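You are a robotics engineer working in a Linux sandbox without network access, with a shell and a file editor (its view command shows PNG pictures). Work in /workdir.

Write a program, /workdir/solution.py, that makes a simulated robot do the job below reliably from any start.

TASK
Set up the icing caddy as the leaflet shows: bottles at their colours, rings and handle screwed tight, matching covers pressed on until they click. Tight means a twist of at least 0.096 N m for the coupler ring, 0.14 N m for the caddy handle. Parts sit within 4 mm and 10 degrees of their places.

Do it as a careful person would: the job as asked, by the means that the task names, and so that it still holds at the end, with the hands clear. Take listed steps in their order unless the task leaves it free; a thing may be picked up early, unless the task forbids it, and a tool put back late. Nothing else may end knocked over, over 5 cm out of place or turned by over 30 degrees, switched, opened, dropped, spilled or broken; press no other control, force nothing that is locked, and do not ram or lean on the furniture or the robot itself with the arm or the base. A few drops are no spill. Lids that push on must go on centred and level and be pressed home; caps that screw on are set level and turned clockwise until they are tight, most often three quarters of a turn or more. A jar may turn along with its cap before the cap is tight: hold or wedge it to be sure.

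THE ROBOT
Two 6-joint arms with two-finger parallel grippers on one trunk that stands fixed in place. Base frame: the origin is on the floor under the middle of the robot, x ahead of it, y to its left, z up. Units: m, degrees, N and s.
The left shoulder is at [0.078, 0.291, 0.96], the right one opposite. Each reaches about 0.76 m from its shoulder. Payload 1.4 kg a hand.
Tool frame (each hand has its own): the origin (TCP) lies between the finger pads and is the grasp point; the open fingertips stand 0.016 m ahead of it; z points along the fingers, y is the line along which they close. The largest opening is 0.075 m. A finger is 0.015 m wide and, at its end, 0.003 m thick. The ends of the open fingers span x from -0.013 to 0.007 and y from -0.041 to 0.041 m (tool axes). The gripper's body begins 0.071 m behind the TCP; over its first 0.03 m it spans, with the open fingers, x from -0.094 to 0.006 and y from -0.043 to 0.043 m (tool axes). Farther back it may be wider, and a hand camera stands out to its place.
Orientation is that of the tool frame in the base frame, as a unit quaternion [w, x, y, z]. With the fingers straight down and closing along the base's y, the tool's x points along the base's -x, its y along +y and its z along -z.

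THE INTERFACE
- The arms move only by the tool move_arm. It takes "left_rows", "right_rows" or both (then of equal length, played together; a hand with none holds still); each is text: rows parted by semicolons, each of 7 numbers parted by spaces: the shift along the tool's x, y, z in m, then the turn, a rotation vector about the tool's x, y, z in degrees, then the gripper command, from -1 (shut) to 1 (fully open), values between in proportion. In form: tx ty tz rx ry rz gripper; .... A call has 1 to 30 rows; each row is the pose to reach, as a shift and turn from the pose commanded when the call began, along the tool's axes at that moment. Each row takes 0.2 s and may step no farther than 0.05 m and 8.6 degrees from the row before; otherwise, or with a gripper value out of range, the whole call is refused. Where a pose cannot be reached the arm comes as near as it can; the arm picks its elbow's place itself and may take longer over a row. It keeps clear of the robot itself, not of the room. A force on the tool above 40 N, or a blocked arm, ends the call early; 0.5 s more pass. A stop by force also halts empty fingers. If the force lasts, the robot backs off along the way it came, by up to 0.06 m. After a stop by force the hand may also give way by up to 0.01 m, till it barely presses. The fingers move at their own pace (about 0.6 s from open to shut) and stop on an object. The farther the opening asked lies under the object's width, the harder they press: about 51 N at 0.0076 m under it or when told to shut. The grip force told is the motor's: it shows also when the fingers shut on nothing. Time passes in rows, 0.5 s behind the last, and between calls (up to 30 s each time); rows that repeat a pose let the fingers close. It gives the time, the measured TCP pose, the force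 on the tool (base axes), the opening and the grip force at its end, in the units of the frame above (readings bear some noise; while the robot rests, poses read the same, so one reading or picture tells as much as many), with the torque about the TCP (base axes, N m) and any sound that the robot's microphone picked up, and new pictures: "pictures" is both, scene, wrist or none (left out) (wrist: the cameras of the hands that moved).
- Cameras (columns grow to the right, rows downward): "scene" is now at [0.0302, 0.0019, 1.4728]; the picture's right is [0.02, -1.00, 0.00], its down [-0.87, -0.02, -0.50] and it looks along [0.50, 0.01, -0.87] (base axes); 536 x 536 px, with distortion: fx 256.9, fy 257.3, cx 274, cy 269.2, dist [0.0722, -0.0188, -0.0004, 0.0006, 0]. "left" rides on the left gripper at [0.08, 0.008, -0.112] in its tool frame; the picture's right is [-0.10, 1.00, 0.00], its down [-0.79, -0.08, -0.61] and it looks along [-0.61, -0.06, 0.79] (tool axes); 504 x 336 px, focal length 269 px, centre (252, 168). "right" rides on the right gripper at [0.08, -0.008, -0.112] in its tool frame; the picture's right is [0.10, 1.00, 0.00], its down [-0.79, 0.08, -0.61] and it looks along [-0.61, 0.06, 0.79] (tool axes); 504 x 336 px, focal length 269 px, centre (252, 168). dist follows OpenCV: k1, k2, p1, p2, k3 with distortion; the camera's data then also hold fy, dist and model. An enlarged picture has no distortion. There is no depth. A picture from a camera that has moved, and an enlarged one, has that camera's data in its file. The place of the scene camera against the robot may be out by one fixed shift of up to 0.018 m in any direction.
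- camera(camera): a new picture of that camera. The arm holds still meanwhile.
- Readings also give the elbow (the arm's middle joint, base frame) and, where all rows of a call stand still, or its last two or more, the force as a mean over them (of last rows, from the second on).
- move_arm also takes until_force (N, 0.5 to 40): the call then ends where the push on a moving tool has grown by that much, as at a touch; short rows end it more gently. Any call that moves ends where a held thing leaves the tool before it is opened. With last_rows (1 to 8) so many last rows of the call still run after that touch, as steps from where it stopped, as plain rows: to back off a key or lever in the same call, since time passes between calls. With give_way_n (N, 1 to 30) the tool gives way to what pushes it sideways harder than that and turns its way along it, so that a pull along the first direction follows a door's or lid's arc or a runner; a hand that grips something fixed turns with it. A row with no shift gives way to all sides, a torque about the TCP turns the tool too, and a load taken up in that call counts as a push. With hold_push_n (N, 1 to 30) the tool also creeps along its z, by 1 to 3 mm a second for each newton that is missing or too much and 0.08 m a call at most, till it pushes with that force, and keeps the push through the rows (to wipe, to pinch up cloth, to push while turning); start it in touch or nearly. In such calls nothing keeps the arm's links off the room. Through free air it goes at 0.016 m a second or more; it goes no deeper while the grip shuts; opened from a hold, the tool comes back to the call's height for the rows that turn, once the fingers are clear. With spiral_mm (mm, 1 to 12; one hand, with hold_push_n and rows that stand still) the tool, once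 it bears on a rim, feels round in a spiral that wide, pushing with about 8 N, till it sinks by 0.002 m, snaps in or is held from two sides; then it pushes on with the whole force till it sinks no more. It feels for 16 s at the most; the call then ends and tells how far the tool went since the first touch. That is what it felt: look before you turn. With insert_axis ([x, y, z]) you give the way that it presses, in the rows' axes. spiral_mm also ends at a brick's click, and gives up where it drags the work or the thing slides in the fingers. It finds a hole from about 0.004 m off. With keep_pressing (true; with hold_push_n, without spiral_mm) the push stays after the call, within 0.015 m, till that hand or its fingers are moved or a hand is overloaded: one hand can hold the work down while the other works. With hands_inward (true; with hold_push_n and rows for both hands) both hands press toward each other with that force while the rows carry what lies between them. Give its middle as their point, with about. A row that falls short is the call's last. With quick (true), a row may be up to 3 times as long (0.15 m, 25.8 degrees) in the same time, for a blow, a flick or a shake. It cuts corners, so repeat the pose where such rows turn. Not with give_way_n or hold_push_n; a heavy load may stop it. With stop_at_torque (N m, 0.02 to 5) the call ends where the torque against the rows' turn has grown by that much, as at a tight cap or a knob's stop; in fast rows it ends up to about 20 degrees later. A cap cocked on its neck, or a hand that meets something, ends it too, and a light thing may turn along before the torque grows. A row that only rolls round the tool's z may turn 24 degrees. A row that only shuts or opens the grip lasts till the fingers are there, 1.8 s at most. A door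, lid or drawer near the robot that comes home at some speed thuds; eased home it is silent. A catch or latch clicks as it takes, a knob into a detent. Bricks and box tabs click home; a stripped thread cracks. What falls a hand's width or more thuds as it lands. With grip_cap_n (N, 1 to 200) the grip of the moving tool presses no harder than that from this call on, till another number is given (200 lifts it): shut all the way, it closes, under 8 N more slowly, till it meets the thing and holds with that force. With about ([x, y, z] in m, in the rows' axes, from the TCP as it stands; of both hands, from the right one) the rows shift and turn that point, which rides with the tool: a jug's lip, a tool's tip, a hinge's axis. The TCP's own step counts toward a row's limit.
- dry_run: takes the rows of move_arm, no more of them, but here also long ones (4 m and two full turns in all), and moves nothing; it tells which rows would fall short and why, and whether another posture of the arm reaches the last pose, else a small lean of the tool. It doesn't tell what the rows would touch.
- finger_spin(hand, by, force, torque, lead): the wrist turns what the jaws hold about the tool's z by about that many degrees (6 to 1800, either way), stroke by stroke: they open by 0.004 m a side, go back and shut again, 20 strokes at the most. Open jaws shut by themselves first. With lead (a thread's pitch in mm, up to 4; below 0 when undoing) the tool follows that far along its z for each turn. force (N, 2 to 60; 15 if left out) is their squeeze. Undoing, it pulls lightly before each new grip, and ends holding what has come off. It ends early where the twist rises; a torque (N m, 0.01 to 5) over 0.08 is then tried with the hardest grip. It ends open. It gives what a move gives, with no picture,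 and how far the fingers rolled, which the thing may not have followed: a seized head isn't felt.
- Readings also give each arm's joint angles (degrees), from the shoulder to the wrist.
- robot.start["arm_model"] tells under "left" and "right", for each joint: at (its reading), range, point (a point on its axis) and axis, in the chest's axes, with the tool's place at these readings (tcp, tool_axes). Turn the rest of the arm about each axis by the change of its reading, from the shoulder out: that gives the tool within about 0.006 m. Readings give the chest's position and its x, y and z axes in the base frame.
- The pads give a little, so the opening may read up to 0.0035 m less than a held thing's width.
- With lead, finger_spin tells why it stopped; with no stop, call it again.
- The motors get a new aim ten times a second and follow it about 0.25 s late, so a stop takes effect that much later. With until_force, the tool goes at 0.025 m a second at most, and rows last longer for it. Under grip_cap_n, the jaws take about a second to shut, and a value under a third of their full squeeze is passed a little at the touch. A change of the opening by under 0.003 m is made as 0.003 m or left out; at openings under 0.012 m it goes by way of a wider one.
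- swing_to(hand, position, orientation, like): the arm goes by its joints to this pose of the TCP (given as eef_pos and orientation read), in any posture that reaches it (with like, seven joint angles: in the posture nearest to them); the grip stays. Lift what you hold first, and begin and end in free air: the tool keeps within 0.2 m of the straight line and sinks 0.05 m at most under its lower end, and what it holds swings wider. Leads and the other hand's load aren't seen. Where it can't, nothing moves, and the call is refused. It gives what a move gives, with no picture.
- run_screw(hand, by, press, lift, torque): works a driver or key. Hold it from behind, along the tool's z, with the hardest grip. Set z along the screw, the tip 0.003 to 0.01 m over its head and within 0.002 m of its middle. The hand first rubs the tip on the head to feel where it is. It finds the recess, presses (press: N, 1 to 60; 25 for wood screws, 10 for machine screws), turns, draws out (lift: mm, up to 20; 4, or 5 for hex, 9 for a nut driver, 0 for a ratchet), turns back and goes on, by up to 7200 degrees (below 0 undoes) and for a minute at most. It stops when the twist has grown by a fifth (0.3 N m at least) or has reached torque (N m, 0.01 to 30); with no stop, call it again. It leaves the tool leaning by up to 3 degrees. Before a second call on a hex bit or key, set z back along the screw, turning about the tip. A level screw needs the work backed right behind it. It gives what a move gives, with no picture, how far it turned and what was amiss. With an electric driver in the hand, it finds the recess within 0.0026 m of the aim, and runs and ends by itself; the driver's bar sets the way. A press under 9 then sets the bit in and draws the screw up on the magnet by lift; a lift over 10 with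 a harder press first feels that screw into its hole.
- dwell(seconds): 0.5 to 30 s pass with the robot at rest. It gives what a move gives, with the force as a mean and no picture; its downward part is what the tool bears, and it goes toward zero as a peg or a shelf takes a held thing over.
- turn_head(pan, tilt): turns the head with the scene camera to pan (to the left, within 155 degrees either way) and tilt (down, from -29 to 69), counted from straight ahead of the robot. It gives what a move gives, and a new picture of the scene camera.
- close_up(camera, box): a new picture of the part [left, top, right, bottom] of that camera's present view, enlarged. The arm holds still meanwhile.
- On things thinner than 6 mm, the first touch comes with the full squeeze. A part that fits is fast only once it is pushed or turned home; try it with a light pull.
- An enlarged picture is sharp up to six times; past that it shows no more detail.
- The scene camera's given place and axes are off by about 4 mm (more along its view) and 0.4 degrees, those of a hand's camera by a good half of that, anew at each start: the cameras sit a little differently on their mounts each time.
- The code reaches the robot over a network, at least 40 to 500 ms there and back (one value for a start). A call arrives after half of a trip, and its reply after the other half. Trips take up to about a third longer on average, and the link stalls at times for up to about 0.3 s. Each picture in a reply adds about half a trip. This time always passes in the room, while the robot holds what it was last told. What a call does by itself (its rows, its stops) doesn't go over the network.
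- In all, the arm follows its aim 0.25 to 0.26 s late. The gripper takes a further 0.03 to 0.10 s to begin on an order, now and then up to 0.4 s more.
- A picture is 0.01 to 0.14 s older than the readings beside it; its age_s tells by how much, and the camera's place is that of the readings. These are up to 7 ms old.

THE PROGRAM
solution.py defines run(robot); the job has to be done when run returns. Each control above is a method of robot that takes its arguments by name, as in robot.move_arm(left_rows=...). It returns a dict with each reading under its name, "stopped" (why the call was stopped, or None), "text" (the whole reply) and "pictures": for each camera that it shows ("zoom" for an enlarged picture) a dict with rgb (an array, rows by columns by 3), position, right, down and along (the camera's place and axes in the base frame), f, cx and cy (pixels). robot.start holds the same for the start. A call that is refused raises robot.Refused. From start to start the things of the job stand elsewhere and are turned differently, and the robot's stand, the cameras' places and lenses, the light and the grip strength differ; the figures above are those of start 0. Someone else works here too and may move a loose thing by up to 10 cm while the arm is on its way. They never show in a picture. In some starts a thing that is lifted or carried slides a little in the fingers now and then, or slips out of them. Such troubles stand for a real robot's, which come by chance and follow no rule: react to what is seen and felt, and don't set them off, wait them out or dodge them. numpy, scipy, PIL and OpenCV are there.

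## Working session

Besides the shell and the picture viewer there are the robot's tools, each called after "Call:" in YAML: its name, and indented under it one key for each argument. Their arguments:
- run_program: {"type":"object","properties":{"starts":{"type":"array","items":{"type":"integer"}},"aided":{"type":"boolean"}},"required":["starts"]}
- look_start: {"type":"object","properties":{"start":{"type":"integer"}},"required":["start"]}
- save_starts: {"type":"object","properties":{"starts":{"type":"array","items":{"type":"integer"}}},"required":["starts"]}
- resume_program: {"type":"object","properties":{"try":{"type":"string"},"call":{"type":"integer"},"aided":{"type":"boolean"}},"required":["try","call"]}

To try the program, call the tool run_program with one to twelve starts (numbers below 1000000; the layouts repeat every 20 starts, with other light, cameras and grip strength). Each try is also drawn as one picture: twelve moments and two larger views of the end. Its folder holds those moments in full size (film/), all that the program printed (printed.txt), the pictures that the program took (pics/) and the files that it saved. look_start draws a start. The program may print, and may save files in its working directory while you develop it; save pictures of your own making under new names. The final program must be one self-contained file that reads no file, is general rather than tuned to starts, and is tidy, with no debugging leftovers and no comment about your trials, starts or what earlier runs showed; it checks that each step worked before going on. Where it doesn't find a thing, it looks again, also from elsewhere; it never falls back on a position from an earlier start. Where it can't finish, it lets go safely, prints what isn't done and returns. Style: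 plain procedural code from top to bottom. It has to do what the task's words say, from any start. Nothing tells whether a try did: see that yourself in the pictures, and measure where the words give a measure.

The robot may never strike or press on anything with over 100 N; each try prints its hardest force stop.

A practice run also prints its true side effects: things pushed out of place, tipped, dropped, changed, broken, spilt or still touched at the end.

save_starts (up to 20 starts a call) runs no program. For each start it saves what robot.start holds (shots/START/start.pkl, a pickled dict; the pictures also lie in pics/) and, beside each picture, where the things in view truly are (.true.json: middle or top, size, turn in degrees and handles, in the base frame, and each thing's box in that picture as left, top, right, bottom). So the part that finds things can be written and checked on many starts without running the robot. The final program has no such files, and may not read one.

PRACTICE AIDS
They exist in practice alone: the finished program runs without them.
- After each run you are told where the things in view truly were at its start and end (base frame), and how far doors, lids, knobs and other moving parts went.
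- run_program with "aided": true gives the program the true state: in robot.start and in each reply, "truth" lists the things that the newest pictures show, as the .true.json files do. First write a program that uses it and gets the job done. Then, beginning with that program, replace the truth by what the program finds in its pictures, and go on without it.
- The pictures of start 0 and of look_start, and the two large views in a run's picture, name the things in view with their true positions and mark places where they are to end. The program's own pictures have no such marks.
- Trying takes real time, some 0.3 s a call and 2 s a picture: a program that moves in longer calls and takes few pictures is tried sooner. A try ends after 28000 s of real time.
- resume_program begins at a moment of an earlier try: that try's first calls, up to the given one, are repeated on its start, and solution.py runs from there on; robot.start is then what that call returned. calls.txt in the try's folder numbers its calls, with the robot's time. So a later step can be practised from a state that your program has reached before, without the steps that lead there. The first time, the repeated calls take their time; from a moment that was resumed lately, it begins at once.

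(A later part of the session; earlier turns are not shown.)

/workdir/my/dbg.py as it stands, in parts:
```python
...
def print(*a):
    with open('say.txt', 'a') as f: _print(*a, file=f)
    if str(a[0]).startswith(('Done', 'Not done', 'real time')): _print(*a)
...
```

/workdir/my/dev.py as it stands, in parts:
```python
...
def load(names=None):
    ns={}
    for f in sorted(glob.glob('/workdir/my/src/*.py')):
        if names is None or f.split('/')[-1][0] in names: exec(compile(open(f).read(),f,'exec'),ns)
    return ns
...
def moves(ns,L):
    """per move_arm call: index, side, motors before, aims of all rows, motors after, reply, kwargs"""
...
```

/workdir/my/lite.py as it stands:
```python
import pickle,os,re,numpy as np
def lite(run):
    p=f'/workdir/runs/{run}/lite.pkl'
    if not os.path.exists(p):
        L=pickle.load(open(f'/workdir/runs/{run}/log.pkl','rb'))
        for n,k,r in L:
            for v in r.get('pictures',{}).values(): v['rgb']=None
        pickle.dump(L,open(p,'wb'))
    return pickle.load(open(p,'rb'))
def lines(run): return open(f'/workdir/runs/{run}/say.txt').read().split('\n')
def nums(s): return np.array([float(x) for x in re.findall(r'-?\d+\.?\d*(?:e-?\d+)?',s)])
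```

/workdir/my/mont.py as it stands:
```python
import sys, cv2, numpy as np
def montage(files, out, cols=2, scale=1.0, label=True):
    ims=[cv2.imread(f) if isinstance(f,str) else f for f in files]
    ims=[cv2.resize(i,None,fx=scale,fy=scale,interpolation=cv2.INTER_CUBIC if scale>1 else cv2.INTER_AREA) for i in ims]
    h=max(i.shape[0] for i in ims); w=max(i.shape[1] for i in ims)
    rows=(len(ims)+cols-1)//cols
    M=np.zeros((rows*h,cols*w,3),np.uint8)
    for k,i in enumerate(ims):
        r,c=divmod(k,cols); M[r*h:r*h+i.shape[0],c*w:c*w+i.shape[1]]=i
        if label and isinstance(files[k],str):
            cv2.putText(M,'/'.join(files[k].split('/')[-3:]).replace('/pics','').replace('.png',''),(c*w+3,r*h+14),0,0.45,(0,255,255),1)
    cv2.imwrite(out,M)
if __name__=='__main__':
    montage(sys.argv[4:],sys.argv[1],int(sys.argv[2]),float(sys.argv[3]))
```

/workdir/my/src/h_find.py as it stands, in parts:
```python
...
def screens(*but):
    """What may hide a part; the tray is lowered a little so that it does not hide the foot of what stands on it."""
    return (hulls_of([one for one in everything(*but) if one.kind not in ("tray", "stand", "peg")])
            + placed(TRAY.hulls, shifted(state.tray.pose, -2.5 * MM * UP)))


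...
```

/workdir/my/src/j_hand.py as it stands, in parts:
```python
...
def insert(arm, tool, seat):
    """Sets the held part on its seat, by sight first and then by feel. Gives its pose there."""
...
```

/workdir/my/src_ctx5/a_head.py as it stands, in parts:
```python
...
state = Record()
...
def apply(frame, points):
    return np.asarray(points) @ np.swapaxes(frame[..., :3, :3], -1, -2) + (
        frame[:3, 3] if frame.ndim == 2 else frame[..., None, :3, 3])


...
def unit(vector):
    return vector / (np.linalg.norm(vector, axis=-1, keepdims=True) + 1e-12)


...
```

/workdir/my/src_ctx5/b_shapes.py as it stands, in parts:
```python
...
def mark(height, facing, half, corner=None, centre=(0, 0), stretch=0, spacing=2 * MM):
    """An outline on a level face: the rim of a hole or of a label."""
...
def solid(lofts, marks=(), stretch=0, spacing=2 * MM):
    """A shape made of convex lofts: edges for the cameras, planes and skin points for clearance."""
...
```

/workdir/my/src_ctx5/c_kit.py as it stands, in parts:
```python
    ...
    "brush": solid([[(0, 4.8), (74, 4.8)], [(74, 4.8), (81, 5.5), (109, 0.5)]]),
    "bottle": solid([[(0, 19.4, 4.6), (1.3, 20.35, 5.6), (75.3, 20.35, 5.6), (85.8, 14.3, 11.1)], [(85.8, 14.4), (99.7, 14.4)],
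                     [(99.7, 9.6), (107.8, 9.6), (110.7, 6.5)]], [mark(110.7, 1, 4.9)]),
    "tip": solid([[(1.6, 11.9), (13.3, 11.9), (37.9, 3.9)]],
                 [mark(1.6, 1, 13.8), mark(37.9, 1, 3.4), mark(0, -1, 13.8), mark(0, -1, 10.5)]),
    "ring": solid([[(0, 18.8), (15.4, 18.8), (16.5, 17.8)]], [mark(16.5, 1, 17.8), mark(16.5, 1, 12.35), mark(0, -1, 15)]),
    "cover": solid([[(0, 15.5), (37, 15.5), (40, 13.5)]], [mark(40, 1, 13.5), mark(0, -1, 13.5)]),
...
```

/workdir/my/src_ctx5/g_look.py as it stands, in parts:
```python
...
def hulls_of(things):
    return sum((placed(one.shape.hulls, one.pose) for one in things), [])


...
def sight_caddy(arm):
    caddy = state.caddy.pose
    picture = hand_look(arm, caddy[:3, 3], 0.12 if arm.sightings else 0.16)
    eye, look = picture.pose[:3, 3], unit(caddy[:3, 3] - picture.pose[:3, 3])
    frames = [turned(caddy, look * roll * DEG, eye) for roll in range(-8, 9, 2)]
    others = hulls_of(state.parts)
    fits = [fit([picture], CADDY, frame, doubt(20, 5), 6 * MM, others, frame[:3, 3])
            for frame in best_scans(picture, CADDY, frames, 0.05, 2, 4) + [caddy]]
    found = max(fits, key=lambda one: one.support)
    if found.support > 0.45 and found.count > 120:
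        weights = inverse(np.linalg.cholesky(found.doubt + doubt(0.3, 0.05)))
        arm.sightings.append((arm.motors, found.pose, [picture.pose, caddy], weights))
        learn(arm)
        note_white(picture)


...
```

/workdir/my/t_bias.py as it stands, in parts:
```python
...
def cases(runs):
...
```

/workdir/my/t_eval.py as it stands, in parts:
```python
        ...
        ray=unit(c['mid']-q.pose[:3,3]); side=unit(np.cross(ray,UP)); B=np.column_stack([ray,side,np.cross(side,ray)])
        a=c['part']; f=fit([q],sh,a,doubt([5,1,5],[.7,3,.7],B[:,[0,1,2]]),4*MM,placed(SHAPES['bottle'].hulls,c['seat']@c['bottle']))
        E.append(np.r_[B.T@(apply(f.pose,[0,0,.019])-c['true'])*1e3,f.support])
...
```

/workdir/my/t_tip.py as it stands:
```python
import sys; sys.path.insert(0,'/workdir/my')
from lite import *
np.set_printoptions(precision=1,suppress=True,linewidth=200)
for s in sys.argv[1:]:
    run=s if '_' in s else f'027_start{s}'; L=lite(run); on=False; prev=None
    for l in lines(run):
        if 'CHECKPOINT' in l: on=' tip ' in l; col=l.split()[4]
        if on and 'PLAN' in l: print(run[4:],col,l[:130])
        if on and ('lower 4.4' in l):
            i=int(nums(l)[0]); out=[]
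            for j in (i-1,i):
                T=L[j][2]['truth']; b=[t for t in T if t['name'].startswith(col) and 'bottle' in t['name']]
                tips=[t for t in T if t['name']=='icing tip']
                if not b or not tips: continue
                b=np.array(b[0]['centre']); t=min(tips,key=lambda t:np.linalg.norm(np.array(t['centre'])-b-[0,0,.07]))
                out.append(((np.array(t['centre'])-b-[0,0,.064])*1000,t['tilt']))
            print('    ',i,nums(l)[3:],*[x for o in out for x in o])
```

```bash
cd /workdir
cat > my/t_eval2.py <<'EOF'
import sys; sys.path.insert(0,'/workdir/my')
from t_bias import *
out={}
for c in cases([f'027_start{s}' for s in (0,2,7,8,9,10,12,14,18)]):
    if not c['first']: continue
    l=[l for l in lines(c['run']) if l.startswith(f"[{c['i']}]   held")][0]; ch=nums(l)[4:7]
    cam=c['cam']; ray=unit(c['mid']-cam[:3,3]); ep=ray@(c['mid']-c['true'])*1e3; es=ray@(apply(c['seat'],c['top'])-c['top'])*1e3
    out.setdefault(c['kind'],[]).append((ep-ch@[-.59,0,.81],ep,es))
for k,v in out.items():
    v=np.array(v); print(k,len(v),'prior, vision, seat',v.mean(0),v.std(0),'prior-seat',(v[:,0]-v[:,2]).std().round(2),'vision-seat',(v[:,1]-v[:,2]).std().round(2)); print(v[:,0])
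EOF
python3 my/t_eval2.py; sed -i "s/a=c\['part'\]; f=fit/a=shifted(c['part'],ray*(ray@(c['true']-c['mid'])+float(sys.argv[1])*MM)); f=fit/" my/t_eval.py; for d in 0 2.5; do python3 my/t_eval.py $d | grep -E "^tip new |^new new2"; done
```

```text
tip 58 prior, vision, seat [ 0.2 -1.2  0.6] [1.2 1.4 0.7] prior-seat 1.14 vision-seat 1.45
[-0.5  1.1 -1.7  1.1 -0.3 -0.2  1.4 -1.7  0.3  2.3  0.5  1.1  0.8  0.8 -0.1  0.3  0.6 -0.3  0.6 -0.2  0.2 -0.2 -0.9  2.6  0.5 -0.2  1.3 -3.5  1.1 -0.9  0.7  0.1 -0.3 -0.4  0.8  1.4 -0.3 -0.2  0.1
  1.   1.6  0.7  0.3 -0.8 -0.7  0.7 -1.3 -0.2  0.1  1.   0.4 -0.5 -0.9 -0.6  5.3  0.6 -0.1 -0.1]
ring 30 prior, vision, seat [-0.6 -1.1 -0.7] [1.  0.7 1. ] prior-seat 1.19 vision-seat 1.06
[-0.2 -0.8  2.1 -0.5 -0.2 -2.2 -0.3  0.1 -0.6 -0.4 -1.1  1.1 -0.3 -0.9 -0.8  0.3  0.4 -0.4  1.2 -0.6 -1.8 -0.6 -0.4 -1.2 -2.6 -1.  -2.  -0.8 -1.  -1.6]
cover 13 prior, vision, seat [ 0.4  0.6 -0.5] [1.4 1.1 1.2] prior-seat 1.82 vision-seat 1.06
[ 2.6  0.   2.4 -2.6  0.8  0.8  1.7 -0.4  1.4 -0.1 -1.7  0.5 -0. ]
tip new [-1.2  0.1 -0.1  0.7] [0.9 1.2 0.8 0. ]
new new2 [-1.7 -0.  -0.6] [1.  0.4 0.5] 5.0
tip new [-0.9  0.1 -0.   0.7] [0.9 1.2 0.8 0. ]
new new2 [-1.3 -0.  -0.5] [0.8 0.4 0.5] 3.2
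```

```bash
cd /workdir && python3 - <<'EOF'
s=open('my/t_eval.py').read()
a=s.index("tips="); b=s.index("R={}")
s=s[:a]+'''def T(rf,zf,r,h,H,rt,marks=1): return solid([[(zf,r),(h,r),(H,rt)]],[mark(zf,1,rf),mark(0,-1,rf),mark(0,-1,10.5)]+[mark(H,1,3.4)]*marks)
tips={'a':T(13.95,.3,12,12.7,37.9,3.95),'b':T(13.9,0.05,12,12.7,37.9,3.95),'c':T(13.9,0.05,11.9,13.3,38,4),'d':T(14,0.05,12,13,38,4)}
bots={'new2':solid([[(0,19.4,4.6),(1.3,20.35,5.6),(74,20.35,5.6),(77.3,20.3,7.2),(85.8,14.1,10.9)],[(85.8,14.1),(99.75,14.1)],[(99.75,9.6),(107.7,9.6),(110.8,6.4)]],[mark(110.8,1,5)])}
'''+s[b:]
open('my/t_eval.py','w').write(s)
EOF
for d in -2 2; do python3 my/t_eval.py $d; done; awk '/CHECKPOINT.*ring green/{c++} c>=1&&c<=5' runs/027_start7/say.txt | cut -c1-130 | grep -vE "caddy|seat|TRUTH" | head -75
```

```text
tip a [-0.5  0.1 -0.3  0.7] [1.1 1.2 0.9 0.1]
tip b [-0.2  0.1 -0.2  0.7] [1.2 1.2 0.9 0.1]
tip c [ 0.3  0.1 -0.3  0.7] [1.3 1.2 0.9 0.1]
tip d [ 0.4  0.1 -0.3  0.7] [1.3 1.2 0.9 0.1]
bottle new2 [0.2 0.1 0.6 0.7] [0.7 1.  0.8 0.1]
a new2 [-0.7 -0.  -0.8] [1.2 0.4 0.5] 4.6
b new2 [-0.4 -0.  -0.8] [1.3 0.4 0.5] 4.3
c new2 [ 0.1 -0.  -0.9] [1.4 0.4 0.6] 3.9
d new2 [ 0.2 -0.  -0.9] [1.5 0.4 0.6] 4.0
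tip a [ 0.2  0.1 -0.2  0.7] [0.9 1.2 0.9 0.1]
tip b [ 0.6  0.1 -0.1  0.7] [1.  1.2 0.8 0. ]
tip c [ 1.   0.1 -0.2  0.7] [0.9 1.2 0.8 0. ]
tip d [ 1.2  0.1 -0.2  0.7] [1.  1.2 0.8 0. ]
bottle new2 [0.2 0.1 0.6 0.7] [0.7 1.  0.8 0.1]
a new2 [-0.  -0.  -0.8] [0.9 0.4 0.5] 4.2
b new2 [ 0.4 -0.  -0.7] [1.  0.4 0.5] 3.6
c new2 [ 0.9 -0.  -0.8] [0.9 0.4 0.5] 2.6
d new2 [ 1.  -0.  -0.7] [1.  0.4 0.5] 2.8
=== CHECKPOINT 984 ring green t 2753
[991] PLAN ring right 30 4.7 1 [ 24.  37. 101.  21. 115.  50.] [45. 40. 72. 37. 90.  0.]
[995]   part ring 0.79 129 [-1.91 -0.07 -0.62] [ 0.14  0.41 -0.  ]
[998]   reach 2 [ 1.24 -0.13  0.77] 0.49
[999]   width 36.2 37.4
[1003]   held 0.76 104 1 [ 0.6   0.04 -0.72] [ 0.14  0.92 -0.1 ]
[1006]   reach 2 [-0.25 -1.13 -0.35] 0.65
[1007]   held 0.74 108 1 [ 0.06  0.01 -0.09] [-0.04  0.06  0.01]
[1008]   reach 0 [0.56 0.41 0.51] 0.5
[1009]   lower 34.0 0 [-0.02  0.18 33.7 ]
[1011]   lower 0.0 1.5 [ 0.14 -0.71  0.3 ]
[1014]   sits right 0.72 101 [-2.26 -1.77  0.74] 0.4
=== CHECKPOINT 1014 ring green t 2833
[1014] SCREW ring left 30 195
[1020]   part ring 0.69 99 [-3.05  1.3   1.02] [-0.09  0.02  0.  ]
[1023]   reach 2 [ 1.07 -0.1   0.88] 0.23
[1024]   width 37.0 37.4
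[1025]    twist -70 0.1 [ 2.96  1.24 -0.29]
[1026]    twist -102 0.04 [2.74 0.82 0.05]
[1027]    twist -135 0.05 [ 2.18  0.03 -0.23]
[1032]   height 0.51 93 [ 2.35 -1.76 -1.55] 8.6
[1033]   width 37.4 37.4
[1034]    twist 21 0.05 [ 1.55 -1.34  0.81]
[1035]    twist -18 0.07 [ 1.67  0.21 -0.27]
[1036]    twist -57 0.05 [ 2.06  1.11 -0.8 ]
[1037]    twist -96 0.04 [ 2.61  1.27 -1.02]
[1038]    twist -135 0.06 [ 1.78  0.2  -0.79]
[1043]   height 0.66 92 [ 1.75 -2.62  0.63] 7.7
[1044]   width 36.7 37.4
[1045]    twist 21 0.06 [ 1.48  1.09 -1.79]
[1046]    twist -18 0.05 [ 1.64  1.15 -2.29]
[1047]    twist -57 0.03 [ 1.52  2.74 -2.94]
[1048]    twist -96 0.07 [ 4.07  2.11 -3.88]
[1049]    twist -135 0.04 [ 3.13 -0.31 -3.99]
[1053]   height 0.65 93 [ 2.03 -2.38  0.25] 6.3
[1054]   width 37.6 37.4
[1055]    twist 21 0.01 [ 0.69  0.46 -0.66]
[1056]    twist -18 0.06 [ 1.72  1.66 -1.55]
[1057]    twist -57 0.06 [ 2.41  3.14 -2.12]
[1058]    twist -96 0.03 [ 4.27  1.9  -2.87]
[1059]    twist -135 0.03 [ 3.21 -0.79 -3.14]
[1063]   height 0.65 89 [ 1.97 -2.63  0.31] 4.5
[1064]   width 36.6 37.4
[1065]    twist 21 0.0 [ 1.37  0.97 -1.18]
[1066]    twist -18 0.03 [ 2.03  0.78 -1.88]
[1067]    twist -57 0.09 [ 2.91  2.04 -2.36]
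[1068]    twist -96 0.06 [ 3.89  1.12 -2.93]
[1069]    twist -135 0.06 [ 2.32 -0.72 -3.03]
[1073]   height 0.66 91 [ 1.94 -2.52 -0.24] 3.0
[1074]   width 37.5 37.4
[1075]    twist 21 0.04 [ 0.86  1.09 -0.53]
[1076]    twist -18 0.04 [ 1.83  1.5  -0.84]
[1077]    twist -57 0.06 [ 2.51  1.97 -1.62]
[1078]    twist -96 0.06 [ 4.14  1.51 -2.27]
[1079]    twist -135 0.05 [ 2.51 -1.11 -2.24]
[1083]   height 0.39 87 [ 1.69 -1.26 -0.17] 1.0
[1084]   width 37.2 37.4
[1085]    twist 21 0.27 [ 4.64  0.7  -0.65]
[1088]   height 0.79 91 [0.83 0.39 0.81] 1.1
[1089]   width 37.4 37.4
[1090]    twist -70 0.13 [-0.01  6.9  -1.02]
  [1091] STOP stopped in row 6 (left hand): the held thing left the tool; the commanded pose is now the measured one []
Setback: the left hand was stopped.
=== CHECKPOINT 1091 ring green t 3037
[1091] SCREW ring left 30 195
[1094]   part ring 0.71 93 [-2.32  1.13  0.78] [-0.09 -0.01  0.  ]
[1096]   reach 1 [-0.43 -1.   -0.11] 0.77
[1097]   width 37.4 37.4
[1098]    twist -70 0.1 [-0.87  7.34 -1.11]
  [1099] STOP stopped in row 5 (left hand): the held thing left the tool; the commanded pose is now the measured one []
Setback: the left hand was stopped.
=== CHECKPOINT 1099 ring green t 3062
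[1100] SCREW ring left 30 195
[1103]   part ring 0.72 96 [-2.73  1.39  0.92] [-0.08 -0.02  0.  ]
[1106]   reach 2 [ 0.27 -0.27  0.86] 0.73
```

```bash
cd /workdir && python3 - <<'EOF'
import re
def sub(f,a,b):
    p='my/src/'+f; s=open(p).read(); assert s.count(a)==1,(f,a,s.count(a)); open(p,'w').write(s.replace(a,b))
sub('c_kit.py','''    "bottle": solid([[(0, 19.4, 4.6), (1.3, 20.35, 5.6), (75.3, 20.35, 5.6), (85.8, 14.3, 11.1)], [(85.8, 14.4), (99.7, 14.4)],
                     [(99.7, 9.6), (107.8, 9.6), (110.7, 6.5)]], [mark(110.7, 1, 4.9)]),
    "tip": solid([[(1.6, 11.9), (13.3, 11.9), (37.9, 3.9)]],
                 [mark(1.6, 1, 13.8), mark(37.9, 1, 3.4), mark(0, -1, 13.8), mark(0, -1, 10.5)]),
''','''    "bottle": solid([[(0, 19.4, 4.6), (1.3, 20.35, 5.6), (75.3, 20.35, 5.6), (85.8, 14.1, 11)],
                     [(85.8, 14.1), (99.7, 14.1)], [(99.7, 9.6), (107.7, 9.6), (110.8, 6.4)]], [mark(110.8, 1, 5)]),
    "tip": solid([[(0.1, 12), (12.7, 12), (37.9, 3.95)]],
                 [mark(0.1, 1, 13.9), mark(37.9, 1, 3.4), mark(0, -1, 13.9), mark(0, -1, 10.5)]),
''')
sub('g_look.py','others = hulls_of(state.parts)','others = screens(state.caddy)')
EOF
awk '/CHECKPOINT.*bottle blue/{c++} c>=1' runs/027_start6/say.txt | cut -c1-150 | grep -vE "caddy|TRUTH" | head -120
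```

```text
=== CHECKPOINT 169 bottle blue t 468
[180] PLAN blue bottle left -120 15.5 2 [ 23.  45. 104.  61.  98.  16.] [  6.  26. 138.  11.  60.  97.]
[184]   part blue bottle 0.75 192 [-2.26  0.11  0.96] [-0.86  0.96 -0.55]
[186]   reach 1 [-0.02  0.03  0.21] 0.11
[187]   width 41.8 28.4
Setback: the fingers did not get the blue bottle.
=== CHECKPOINT 187 bottle blue t 503
[199] PLAN blue bottle right 90 16.2 2 [ 73.  49.  88.  10.  88. -93.] [-29.  26. 120.  33.  90.  31.]
  [203] STOP None ['right hand out of reach, approached as far as the arm can']
Setback: the right arm was stopped on its way.
=== CHECKPOINT 203 bottle blue t 534
[215] PLAN blue bottle left -120 17.0 2 [ 23.  45. 105.  61.  98.  16.] [  6.  26. 138.  11.  60.  97.]
[219]   part blue bottle 0.75 192 [-2.14 -0.17  0.88] [-0.85  0.93 -0.6 ]
[220]   reach 0 [-0.84  0.14  0.58] 0.13
[221]   width 41.4 28.4
Setback: the fingers did not get the blue bottle.
=== CHECKPOINT 221 bottle blue t 569
[232] PLAN blue bottle left -90 16.9 2 [ 37.  26. 129.  37. 118.  26.] [18. 44. 86. 49. 89. 48.]
[236]   part blue bottle 0.72 253 [-2.22 -0.54  0.05] [-0.47  0.72 -0.38]
[238]   reach 1 [0.03 0.04 0.32] 0.19
  [239] STOP stopped in row 1 (left hand): the held thing left the tool; the commanded pose is now the measured one []
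[239]   width 27.4 28.4
[242]   held 0.62 114 7 [-9.83  0.79  4.54] [-0.14 -4.04  0.64]
[243]   reach 0 [-0.68 -0.36 -0.63] 0.42
[244]   put [-0.58 -0.17  0.69]
=== CHECKPOINT 248 bottle blue t 634
[254] check blue bottle 0.34 0.85
[264] search blue bottle 0.71 (array([0.5 , 0.17, 0.8 ]), np.float64(90.0))
[264] PLAN blue bottle right -40 4.6 1 [ 52.  57.  72.   3. 114.  22.] [  6.  38. 106.  30.  50.  98.]
[268]   part blue bottle 0.72 220 [1.32 4.06 2.36] [-0.16  0.08 -0.47]
Setback: something is in the way of the right hand.
=== CHECKPOINT 269 bottle blue t 671
[280] PLAN blue bottle right -40 6.1 1 [ 52.  57.  72.   3. 114.  22.] [  6.  38. 106.  30.  50.  98.]
[284]   part blue bottle 0.73 214 [1.75 3.87 2.13] [-0.31  0.06 -0.57]
Setback: something is in the way of the right hand.
=== CHECKPOINT 287 bottle blue t 714
[297] PLAN blue bottle right -40 7.6 1 [ 52.  57.  72.   3. 114.  22.] [  6.  38. 106.  30.  50.  98.]
[301]   part blue bottle 0.71 217 [1.85 3.69 2.22] [-0.45 -0.06 -0.62]
Setback: something is in the way of the right hand.
=== CHECKPOINT 302 bottle blue t 747
[312] PLAN blue bottle left -40 7.9 2 [ 29.  31. 123. -12. 126.  37.] [ 49.  40. 108.  45. 127. -66.]
[316]   part blue bottle 0.74 227 [-0.74 -0.93 -2.82] [0.9  0.32 0.07]
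[318]   reach 1 [-0.56  0.3  -0.6 ] 0.28
[319]   width 39.1 41.0
[323]   held 0.73 177 1 [-0.96  0.36  1.58] [ 0.18 -0.04 -0.03]
[324]   reach 0 [-0.19 -0.04 -0.18] 0.21
[325]   put [-1.18 -0.72 -1.33]
=== CHECKPOINT 327 bottle blue t 813
[337] PLAN blue bottle right 30 3.4 1 [56. 51. 71. 27. 87. -5.] [ 19.  32.  97.  38.  62. -68.]
[341]   part blue bottle 0.72 257 [0.56 5.74 3.  ] [ 0.2   0.18 -0.4 ]
Setback: something is in the way of the right hand.
=== CHECKPOINT 342 bottle blue t 843
[353] PLAN blue bottle right 50 3.8 1 [ 55.  41. 101. -13.  85.  -4.] [ 12.  32. 105.  27.  41. -72.]
[357]   part blue bottle 0.65 191 [1.12 8.36 2.  ] [ 0.1   0.14 -0.78]
Setback: something is in the way of the right hand.
=== CHECKPOINT 358 bottle blue t 877
[368] PLAN blue bottle right 30 4.9 1 [56. 51. 71. 27. 87. -5.] [ 19.  32.  97.  38.  62. -68.]
[372]   part blue bottle 0.74 255 [0.95 5.42 2.98] [ 0.21  0.27 -0.32]
Setback: something is in the way of the right hand.
=== CHECKPOINT 373 bottle blue t 910
[383] PLAN blue bottle left 30 5.0 1 [ 32.  22. 114.  44. 119.  94.] [ 43.  58.  49.  50.  68. -43.]
[386]   part blue bottle 0.69 260 [-1.54  0.04 -1.65] [-0.07  0.58 -0.8 ]
[388]   reach 1 [0.41 0.85 0.08] 0.17
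[389]   width 39.1 41.0
[394]   held 0.64 210 1 [-0.76  0.3   1.37] [-0.14  1.66 -0.02]
[394]   seat 0.72 86 [ 1.34 -0.45 -0.36]
[396]   reach 1 [ 0.74 -0.09  0.14] 0.24
[397]   held 0.63 207 1 [-0.16  0.02  0.15] [-0.29  0.26  0.04]
[397]   seat 0.72 93 [ 0.81 -0.77 -0.31]
[400]   reach 2 [ 0.08 -0.4   0.62] 0.22
[401]   lower 18.5 0 [ 0.25 -0.16 17.99]
[402]   lower 0.0 1.5 [-0.7  -0.07 -0.79]
[405]   seat 0.73 99 [ 1.42  0.15 -0.45]
[405]   sits left 0.72 214 [-0.85 -0.95 -0.1 ] 0.9
=== CHECKPOINT 405 bottle green t 998
[415] PLAN green bottle left 30 3.3 1 [ 26.  46.  77.  28. 103.  23.] [ 36.  45.  76.  39.  66. -50.]
[419]   part green bottle 0.75 258 [-0.83 -0.1  -2.23] [ 0.38  0.16 -0.15]
[421]   reach 1 [-0.61  0.7  -0.95] 0.48
[422]   width 39.1 41.0
[426]   held 0.62 167 1 [-1.49  0.34  2.31] [ 0.22  2.81 -0.01]
[426]   seat 0.74 146 [ 1.17 -0.51 -0.82]
[429]   reach 2 [-0.13  0.35  0.27] 0.16
[430]   held 0.64 165 1 [-0.4   0.04  0.42] [-0.12  0.37  0.07]
[430]   seat 0.71 156 [ 0.93 -0.39 -0.88]
[431]   reach 0 [-0.26  0.38 -0.16] 0.35
[432]   lower 18.5 0 [ 0.36 -0.56 18.55]
[433]   lower 0.0 1.5 [-0.25 -1.17 -0.79]
[436]   seat 0.75 203 [ 1.05 -0.23 -1.04]
[436]   sits left 0.72 207 [-0.99 -0.43  0.22] 0.5
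=== CHECKPOINT 436 tip red t 1072
[445] PLAN tip left 40 4.3 1 [63. 60. 66. 11. 92.  2.] [35. 41. 73. 24. 93.  4.]
[450]   part tip 0.7 84 [-0.16 -2.44  1.68] [-0.05  0.12 -0.  ]
[452]   reach 1 [ 0.17  0.75 -0.96] 0.29
[453]   width 22.8 23.6
[456]   held 0.66 74 1 [ 2.18  0.93 -1.48] [ 0.06 -0.15 -0.17]
[456]   seat 0.66 113 [ 0.8   0.14 -1.38]
[458]   reach 1 [-0.04 -0.14 -0.14] 0.32
[459]   held 0.72 74 1 [ 0.41  0.02 -0.55] [ 0.15 -0.15 -0.17]
[459]   seat 0.61 121 [ 1.39 -0.05 -2.02]
[462]   reach 2 [ 0.77 -0.8   0.83] 0.37
[463]   lower 4.4 0 [ 3.61 -1.76 10.32]
[464]   lower 15.4 0 [-0.77  0.88 14.61]
[465]   held 0.68 71 1 [ 0.08 -0.03  0.1 ] [-0.06 -0.27  0.04]
[465]   seat 0.61 120 [ 1.44 -0.3  -1.9 ]
[467]   reach 1 [-0.07  0.02 -0.78] 0.65
[468]   held 0.69 72 1 [ 0.15  0.04 -0.35] [-0.08 -0.17  0.07]
[468]   seat 0.6 119 [ 1.34  0.15 -2.01]
[470]   reach 1 [ 0.68 -0.33  0.5 ] 0.37
[471]   lower 4.4 0 [ 2.66 -1.92  9.66]
[472]   lower 15.4 0 [-1.01  0.95 14.38]
[473]   held 0.69 71 1 [-0.35 -0.08  0.43] [ 0.1   0.14 -0.1 ]
[473]   seat 0.62 117 [ 1.75 -0.34 -2.21]
[476]   reach 2 [ 0.67 -0.78  0.98] 0.41
[477]   held 0.72 76 1 [-0.06 -0.02  0.1 ] [-0.   -0.76 -0.01]
[477]   seat 0.66 129 [ 0.85 -0.69 -1.89]
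[478]   reach 0 [ 0.37  0.67 -0.24] 0.45
[479]   lower 4.4 0 [ 2.57 -1.8   8.79]
[480]   lower 15.4 0 [-1.15  0.76 14.19]
[481]   held 0.68 71 1 [-0.24 -0.01  0.18] [ 0.07 -0.1  -0.06]
[481]   seat 0.62 120 [ 1.44 -0.69 -1.79]
```

```bash
cd /workdir && cat > my/t_mv.py <<'EOF'
import sys; sys.path.insert(0,'/workdir/my')
from dev import *
from lite import lite
np.set_printoptions(precision=1,suppress=True,linewidth=200)
ns=load(); run=sys.argv[1]; L=lite(run); idx=set()
for a in sys.argv[2:]:
    a=list(map(int,a.split('-'))); idx|=set(range(a[0],a[-1]+1))
for m in moves(ns,L[:max(idx)+1]):
    if m['i'] in idx:
        s=ns['SIDES'][m['side']]; r=m['r']
        print(m['i'],m['side'][0],len(m['aims']),'aim',np.degrees(m['aims'][-1]),'lag',np.degrees(m['q1']-m['aims'][-1]),'tcp',np.array(r[m['side']+'_eef_pos'])*1e3,'F',r[m['side']+'_contact_force'],'w',round(r[m['side']+'_gripper_width']*1e3),'STOP' if m['stop'] else '')
EOF
python3 my/t_mv.py 027_start6 200-204 266-270 339-342; python3 - <<'EOF'
import pickle,numpy as np,sys
sys.path.insert(0,'/workdir/my'); from lite import *
np.set_printoptions(precision=1,suppress=True,linewidth=200)
for s in (6,0,2,7,14):
    import glob; f=sorted(glob.glob(f'/workdir/runs/027_start{s}/ck/*.pkl'),key=lambda f:int(f.split('/')[-1][:-4]))[0]; st=pickle.load(open(f,'rb'))
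    for a in st['arms']: print(s,a.side,len(a.sightings),np.degrees(a.model[:12]),a.model[12:15]*1e3,np.degrees(a.model[15:18]),a.model[18:]*1e3)
L=lite('027_start6'); print(L[203][2]['text'][:600])
EOF
```

```text
200 r 1 aim [-19.7 -15.2  75.   71.   89.7  -0.8] lag [-0.1  0.4  0.  -0.3 -0.   0.2] tcp [ 331.1 -396.8 1198.7] F [0.1, 0.9, 0.0] w 44 
201 r 17 aim [ 23.3  11.2  84.9  44.1  89.3 -43. ] lag [-0.2 -0.6 -0.3  0.7 -0.2  0.4] tcp [ 482.8 -149.  1051.5] F [0.8, 1.1, 1.5] w 44 
202 r 17 aim [ 66.1  36.7  94.2  18.1  89.  -85.1] lag [-0.3 -0.7 -0.5  0.5 -0.3  0.6] tcp [311.5 163.5 856.7] F [-0.7, -2.1, 0.6] w 44 
203 r 16 aim [ 73.8  40.5  95.3  13.8  88.9 -92.6] lag [-3.6 -1.9 -0.6  2.3 -0.2  3.8] tcp [276.1 181.8 834.8] F [1.0, -0.6, 0.3] w 44 STOP
204 l 1 aim [-20.6 -16.   75.3  70.9  88.3  -1.4] lag [ 0.1  0.2 -0.2  0.7  0.2 -0.1] tcp [ 324.   395.2 1200.5] F [0.5, -0.5, -1.1] w 70 
266 r 17 aim [ 25.2  18.6  84.1  32.  106.3  14.4] lag [-0.1  0.2 -0.  -0.3 -0.2 -1.3] tcp [ 524.1 -122.2 1017.3] F [0.6, 0.0, 1.2] w 61 
267 r 25 aim [ 57.4  42.3  89.6   4.7 117.   24.9] lag [ 0.1  1.   1.  -1.5 -0.3 -0.9] tcp [403.3 129.6 829.2] F [0.1, 0.0, -0.8] w 61 
269 r 26 aim [ 53.8  58.7  70.5   6.4 114.8  22.3] lag [ 0.1  0.7  0.8 -1.5 -0.2 -0.8] tcp [460.7 156.6 785.8] F [-0.5, -0.3, 0.4] w 61 
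270 r 1 aim [ 53.8  58.7  70.5   6.4 114.8  22.3] lag [ 0.1  0.7  0.9 -1.6 -0.3 -0.8] tcp [461.1 156.3 785.8] F [-0.2, 1.7, -0.4] w 75 
339 r 17 aim [28.  17.7 78.9 46.8 88.6 -3.7] lag [-0.1 -0.   0.5 -0.2  0.2 -0.3] tcp [ 464.6  -85.5 1020.9] F [-1.0, -0.8, -1.2] w 60 
340 r 23 aim [56.4 36.8 80.4 33.7 87.5 -5.2] lag [-0.   0.7  1.2 -0.8  0.1 -0.6] tcp [334.1 116.2 870.1] F [1.3, 1.9, -0.1] w 60 
342 r 26 aim [57.1 52.3 69.2 29.2 87.8 -4.2] lag [ 0.1  0.6  1.2 -1.  -0.  -0.5] tcp [353.1 159.  803. ] F [1.1, 1.5, 0.6] w 60 
6 left 12 [ 0.3  0.2 -0.3 -1.4  1.6  1.1  0.  -0.7  0.  -0.7  1.1  0.2] [-1.4 -4.6  1. ] [-0.2  0.1  0.1] [-21.   -2.8   8.4]
6 right 12 [-0.7 -0.9  0.  -0.5 -0.1  0.5 -0.  -1.8  0.6 -0.7  2.1  0.3] [ 1.6  0.5 -4.2] [-0.2 -0.1 -0.2] [-21.7   2.    6.7]
0 left 12 [-0.5 -0.5  0.4 -1.   0.3 -3.  -0.  -1.1  1.3 -1.6  0.7  0.1] [0.2 1.8 1.5] [ 0.1 -0.1 -0.1] [ -6.6 -13.4  -2. ]
0 right 12 [-0.4 -0.7  0.3 -3.1 -0.1 -3.2  0.  -1.9  1.4 -1.1  1.4 -0.6] [0.4 2.9 2.4] [ 0.1 -0.1 -0.2] [-14.   -5.7  -1. ]
2 left 12 [-0.2 -0.5  0.4  1.6 -0.3  0.1 -0.  -1.3  1.5 -1.7  0.6 -0.4] [-2.  -0.2 -0.4] [-0.3 -0.1  0.1] [ 1.7 -1.1 -3.4]
2 right 12 [-0.  -0.6  0.1  3.2  0.2  0.5 -0.  -1.7  0.  -0.3 -1.5 -0.2] [-0.   0.2  0.2] [0.  0.1 0.1] [ 7.  -0.6 -3.5]
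7 left 12 [-0.1 -1.   1.1  0.7  0.3  1.  -0.  -1.9  1.2 -0.6  1.  -1.4] [-2.1 -0.3 -3.1] [-0.4  0.2  0.3] [ 15.5 -12.2   2.9]
7 right 12 [-0.5 -0.3  0.5  1.3 -1.5  4.4 -0.  -1.1  0.9 -1.2  0.1 -0.5] [ 3.  -1.  -1.3] [ 0.1 -0.  -0.1] [ 14.9 -15.8   3.8]
14 left 12 [-0.3 -0.2 -0.2  3.4  0.8  3.8 -0.  -1.   0.3 -0.7  1.   0.3] [-0.4  0.3 -2.5] [-0.1  0.1  0.1] [0.4 6.  5.8]
14 right 12 [ 0.3 -0.6  0.5  2.2  1.1  3.1 -0.  -0.9  1.  -1.1  0.9 -2.3] [ 1.   0.1 -1. ] [-0.2 -0.2 -0.2] [-0.6  7.   7.7]
t: 533.6
left_eef_pos: [0.3239, 0.3956, 1.2004]
left_orientation: [0.41, -0.146, 0.897, 0.07]
left_contact_force: [0.8, 0.0, 0.7]
left_ft_torque: [-0.04, 0.02, 0.03]
left_gripper_width: 0.0559
left_grip_force: 0.0
left_joint angles: [-20.3, -15.9, 0.0, 75.1, 71.6, 89.0, -1.3]
left_elbow: [0.0109, 0.2819, 1.214]
right_eef_pos: [0.2761, 0.1818, 0.8348]
right_orientation: [-0.263, 0.949, -0.173, 0.033]
right_contact_force: [1.0, -0.6, 0.3]
right_ft_torque: [-0.01, 0.02, 0.0]
right_gripper_width: 0.0445
right_grip_force: 0.0
right_joint angles: [70.2, 38.5, 0.0, 94.7, 16.1, 88.8, -88.8]
right_elbo
```

```bash
cd /workdir && cat > my/t_sync.py <<'EOF'
import sys; sys.path.insert(0,'/workdir/my')
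from dev import *
from lite import lite
np.set_printoptions(precision=1,suppress=True,linewidth=200)
ns=load()
for run in sys.argv[1:]:
    L=lite(run); M=moves(ns,L)
    for side in ('left','right'):
        seg=[]; s=ns['SIDES'][side]
        def flush(label):
            if len(seg)>2: print('  ',run[4:],side,label,len(seg),np.median(seg,axis=0))
            seg.clear()
        for m in M:
            if m['side']!=side: continue
            if m['stop']:
                flush(f'..{m["i"]}')
                if not m['r']['stopped']:
                    T=ns['forward'](s,m['q1']); print('OUT',m['i'],side,np.degrees(m['q1']),'tcp',T[:3,3]*1e3,'cam',ns['apply'](T,ns['CAMERA_PLACE'])*1e3,'end',ns['links'](s,m['q1'])[2]*1e3)
            elif len(m['aims'])>13 and L[min(m['i']+1,len(L)-1)][0]=='close_up' and m['grip']>-.9:
                E=np.linalg.inv(ns['forward'](s,m['aims'][-1]))@ns['forward'](s,m['q1']); seg.append(np.r_[E[:3,3]*1e3,np.degrees(ns['turn_vector'](E[:3,:3]))])
        flush('end')
EOF
python3 my/t_sync.py 027_start{6,0,12,14,10}; python3 - <<'EOF'
import sys; sys.path.insert(0,'/workdir/my'); from lite import *
L=lite('027_start6'); print(L[203][2]['text'][600:])
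EOF
```

```text
   start6 left ..239 19 [ 0.6  0.   0.4 -0.1  0.1 -0. ]
   start6 left ..585 8 [ 1.  -0.   0.7 -0.1  0.2 -0. ]
OUT 585 left [ 56.   28.7 114.8  26.3 128.4  49.7] tcp [320.8  50.8 803.4] cam [181.3  33.5 846.7] end [ 250.5   17.5 1030.1]
   start6 right ..203 17 [ 0.3 -0.   0.8  0.1  0.1  0.1]
OUT 203 right [ 70.2  38.5  94.7  16.1  88.8 -88.8] tcp [276.1 181.8 834.8] cam [337.5  94.  935.5] end [ 196.6   80.3 1042.6]
   start6 right ..572 10 [ 8.4 -0.5  5.8 -0.   0.7 -0.8]
OUT 572 right [ 52.   22.3 120.9 -17.2 128.1  49.9] tcp [415.9  32.4 888.3] cam [270.3  49.4 876. ] end [ 253.9  -51.6 1043.9]
OUT 574 right [ 56.4  27.5 124.7  -6.  113.   48.3] tcp [320.2  29.6 789.8] cam [180.1   8.9 829.5] end [ 230.9  -42.2 1005.4]
OUT 596 right [ 51.4  21.  121.8  -6.7 133.1  44.7] tcp [404.3 -14.5 869.6] cam [258.7   4.5 861.5] end [ 253.6  -57.3 1047.5]
OUT 609 right [  65.1   37.7   93.9   39.5  124.4 -106.3] tcp [364.6  50.  867.9] cam [ 364.6   51.2 1015. ] end [ 230.4   66.9 1051.1]
OUT 611 right [  70.5   41.6   96.3   39.5  102.3 -106.2] tcp [274.8  76.5 789.3] cam [331.7  74.9 924.9] end [ 194.9   80.8 1016. ]
   start6 right end 3 [5.6 0.5 3.4 0.3 0.4 0.4]
   start0 left end 62 [-1.7 -0.   3.2 -0.2 -0.1  0. ]
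   start0 right ..154 13 [ 0.7 -0.1  0.6 -0.   0.1  0. ]
   start0 right ..807 25 [ 0.4  0.3 -0.4  0.   0.1  0.1]
   start0 right ..839 3 [-0.8 -1.9  2.2  0.1 -0.4 -0. ]
   start0 right end 24 [ 0.9 -1.3  0.6  0.3  0.1  0.1]
   start12 left ..119 16 [ 0.1 -0.1  0.4 -0.   0.  -0.1]
   start12 left end 37 [ 1.2  0.9  1.1 -0.1  0.2  0.2]
   start12 right ..850 34 [ 2.2 -0.7  1.4  0.2  0.2 -0. ]
   start12 right ..1076 15 [ 1.5 -1.2  1.5  0.2  0.2  0.1]
   start12 right end 29 [-0.3 -1.6 -0.   0.5 -0.1 -0. ]
   start14 left end 26 [0.4 0.  0.6 0.1 0.1 0. ]
   start14 right ..1021 59 [ 0.6  0.1  0.1 -0.   0.   0. ]
   start14 right ..1481 39 [ 0.6 -1.6  0.3  0.4 -0.3  0.1]
   start10 left ..746 35 [0.7 0.1 0.8 0.  0.2 0. ]
   start10 left ..1029 11 [-1.8 -0.3  0.4  0.  -0.1  0.1]
   start10 left end 5 [ 0.5 -1.5  2.4  0.6 -0.2 -0. ]
   start10 right ..877 40 [-0.2 -0.6  0.4  0.1  0.1  0.1]
   start10 right end 40 [ 0.3 -0.2  0.2  0.4  0.3 -0.1]
w: [0.1219, -0.127, 1.167]
right hand out of reach, approached as far as the arm can: row 2 (row 2: the arm would meet the robot's body; short by 0.014 m and 2.0 degrees)
right joints allow a turn about the tool's z of: [210.0, -20.0]
chest position: [0.0001, -0.0001, 0.9599]
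chest axes: [[1.0, 0.0, 0.0], [0.0, 1.0, 0.0], [0.0, 0.0, 1.0]]
head pan, tilt: [0.0, 55.1]
```

```bash
cd /workdir && grep -vE "TRUTH" runs/027_start6/say.txt | awk '/CHECKPOINT 5[3-9][0-9]/{c++} c>=1' | cut -c1-140 | head -64; python3 - <<'EOF'
import sys; sys.path.insert(0,'/workdir/my'); from lite import *
L=lite('027_start6'); last=None
for i,(n,k,r) in enumerate(L):
    for key in r:
        if 'out of reach' in key: print(i,r[key])
    t=[t for t in r.get('truth') or [] if t['name']=='red icing bottle']
    if t and i>400 and t[0]['centre']!=last: last=t[0]['centre']; print('   red',i,last)
EOF
```

```text
=== CHECKPOINT 531 tip green t 1322
[534]   caddy 0.79 308 [ 0.   -0.01 -0.  ] -0.0
[539] PLAN tip right 20 4.1 1 [-11.  21. 126.  10.  91.   4.] [35. 35. 76. 48. 91.  5.]
[542]   part tip 0.72 105 [-1.15 -0.78 -1.12] [-0.27  0.13 -0.01]
[545]   reach 2 [ 0.2  -0.59 -0.36] 0.79
[546]   width 23.2 23.6
[549]   held 0.74 82 1 [-0.19  1.53  0.43] [-0.31  1.31  0.06]
[549]   seat 0.62 135 [-0.48  2.46  0.55]
[552]   reach 2 [ 1.25  0.89 -4.  ] 0.87
[553]   held 0.74 86 1 [-0.26  0.05  0.35] [-0.09  0.51  0.01]
[553]   seat 0.61 131 [-0.24  2.72  0.61]
[556]   reach 2 [ 0.48  0.99 -4.06] 0.79
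[557]   lower 4.4 0 [-0.88  0.7   0.51]
[558]   lower 0.0 1.5 [-0.02  0.71 -1.16]
[561]   seat 0.7 121 [0.82 2.57 0.99]
[561]   sits right 0.6 101 [-2.08 -0.7   0.16] 2.2
=== CHECKPOINT 561 tip blue t 1395
[564]   caddy 0.8 306 [ 0.    0.01 -0.  ] -0.01
[569] PLAN tip right -60 10.7 1 [ 54.  33. 119.  -9. 111.  48.] [ 50.  43.  92.  53. 149. -79.]
  [572] STOP None ['right hand out of reach, approached as far as the arm can']
Setback: the right arm was stopped on its way.
=== CHECKPOINT 572 tip blue t 1412
  [573] heard thud
  [574] STOP None ['right hand out of reach, approached as far as the arm can']
Setback: the right arm was stopped on its way.
=== CHECKPOINT 574 tip blue t 1413
[578]   caddy 0.64 460 [-2.06 28.89 -0.  ] 3.15
[582] PLAN tip left -60 11.5 1 [ 53.  34. 115.  16. 129.  46.] [  64.   55.   71.   39.  149. -106.]
  [585] STOP None ['left hand out of reach, approached as far as the arm can']
Setback: the left arm was stopped on its way.
=== CHECKPOINT 585 tip blue t 1431
[589]   caddy 0.8 309 [-0.03 -0.05 -0.  ] 0.01
[593] PLAN tip right -60 12.5 1 [ 54.  33. 119. -11. 112.  48.] [ 52.  45.  89.  53. 149. -80.]
  [596] STOP None ['right hand out of reach, approached as far as the arm can']
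Setback: the right arm was stopped on its way.
=== CHECKPOINT 596 tip blue t 1449
[601]   caddy 0.79 300 [-1.66  1.22 -0.  ] -1.06
[605] PLAN tip right 70 11.9 1 [  67.   51.   91.   38.  125. -115.] [ 10.  18. 126. -14.  30. -38.]
  [609] STOP None ['right hand out of reach, approached as far as the arm can']
Setback: the right arm was stopped on its way.
=== CHECKPOINT 609 tip blue t 1473
  [611] STOP None ['right hand out of reach, approached as far as the arm can']
Setback: the right arm was stopped on its way.
=== CHECKPOINT 611 tip blue t 1475
[615]   caddy 0.5 460 [-42.03  27.51  -0.  ] 5.4
[616] check yellow cover 0.0 0.62
[616] check green cover 0.03 0.68
[616] check blue cover 0.02 0.67
[617] check handle 0.0 0.9
[618] check tip 0.06 0.15
[618] check ring 0.2 0.92
[618] check ring 0.18 0.93
[618] check ring 0.17 0.92
[618] check ring 0.17 0.93
[624] search yellow cover 0.82 (array([ 0.56, -0.16,  0.79]), np.float64(90.0))
[624] search green cover 0.81 (array([ 0.54, -0.32,  0.79]), np.float64(90.0))
[624] search blue cover 0.78 (array([ 0.5 , -0.27,  0.79]), np.float64(90.0))
[624] search handle 0.68 (array([0.37, 0.26, 0.78]), np.float64(0.0))
[624] search tip 0.56 (array([0.37, 0.1 , 0.79]), np.float64(101.0))
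[624] search ring 0.62 (array([ 0.43, -0.23,  0.78]), np.float64(0.0))
[624] search ring 0.62 (array([ 0.43, -0.29,  0.78]), np.float64(0.0))
[624] search ring 0.6 (array([ 0.43, -0.17,  0.78]), np.float64(0.0))
[624] search ring 0.58 (array([ 0.43, -0.35,  0.78]), np.float64(0.0))
[624] PLAN tip right 70 9.2 1 [ 65.  68.  52.  61. 121. -89.] [ 15.  15. 130. -14.  30. -40.]
203 row 2 (row 2: the arm would meet the robot's body; short by 0.014 m and 2.0 degrees)
   red 401 [0.517, -0.029, 0.829]
   red 479 [0.518, -0.029, 0.829]
   red 488 [0.518, -0.029, 0.83]
   red 489 [0.517, -0.029, 0.829]
572 row 8 (row 8: the arm would meet the robot's body; short by 0.007 m and 0.0 degrees)
   red 572 [0.513, 0.025, 0.839]
   red 573 [0.512, 0.003, 0.829]
574 row 1 (row 1: the arm would meet the robot's body; short by 0.024 m and 6.0 degrees)
585 row 5 (row 5: the arm would meet the robot's body; short by 0.006 m and 1.0 degrees)
596 row 8 (row 8: the arm would meet the robot's body; short by 0.007 m and 0.0 degrees)
   red 608 [0.498, 0.016, 0.829]
609 row 3 (row 3: the arm would meet the robot's body; short by 0.01 m and 3.0 degrees)
   red 609 [0.469, 0.039, 0.829]
611 row 1 (row 1: the arm would meet the robot's body; short by 0.032 m and 8.0 degrees)
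   red 612 [0.469, 0.035, 0.829]
```

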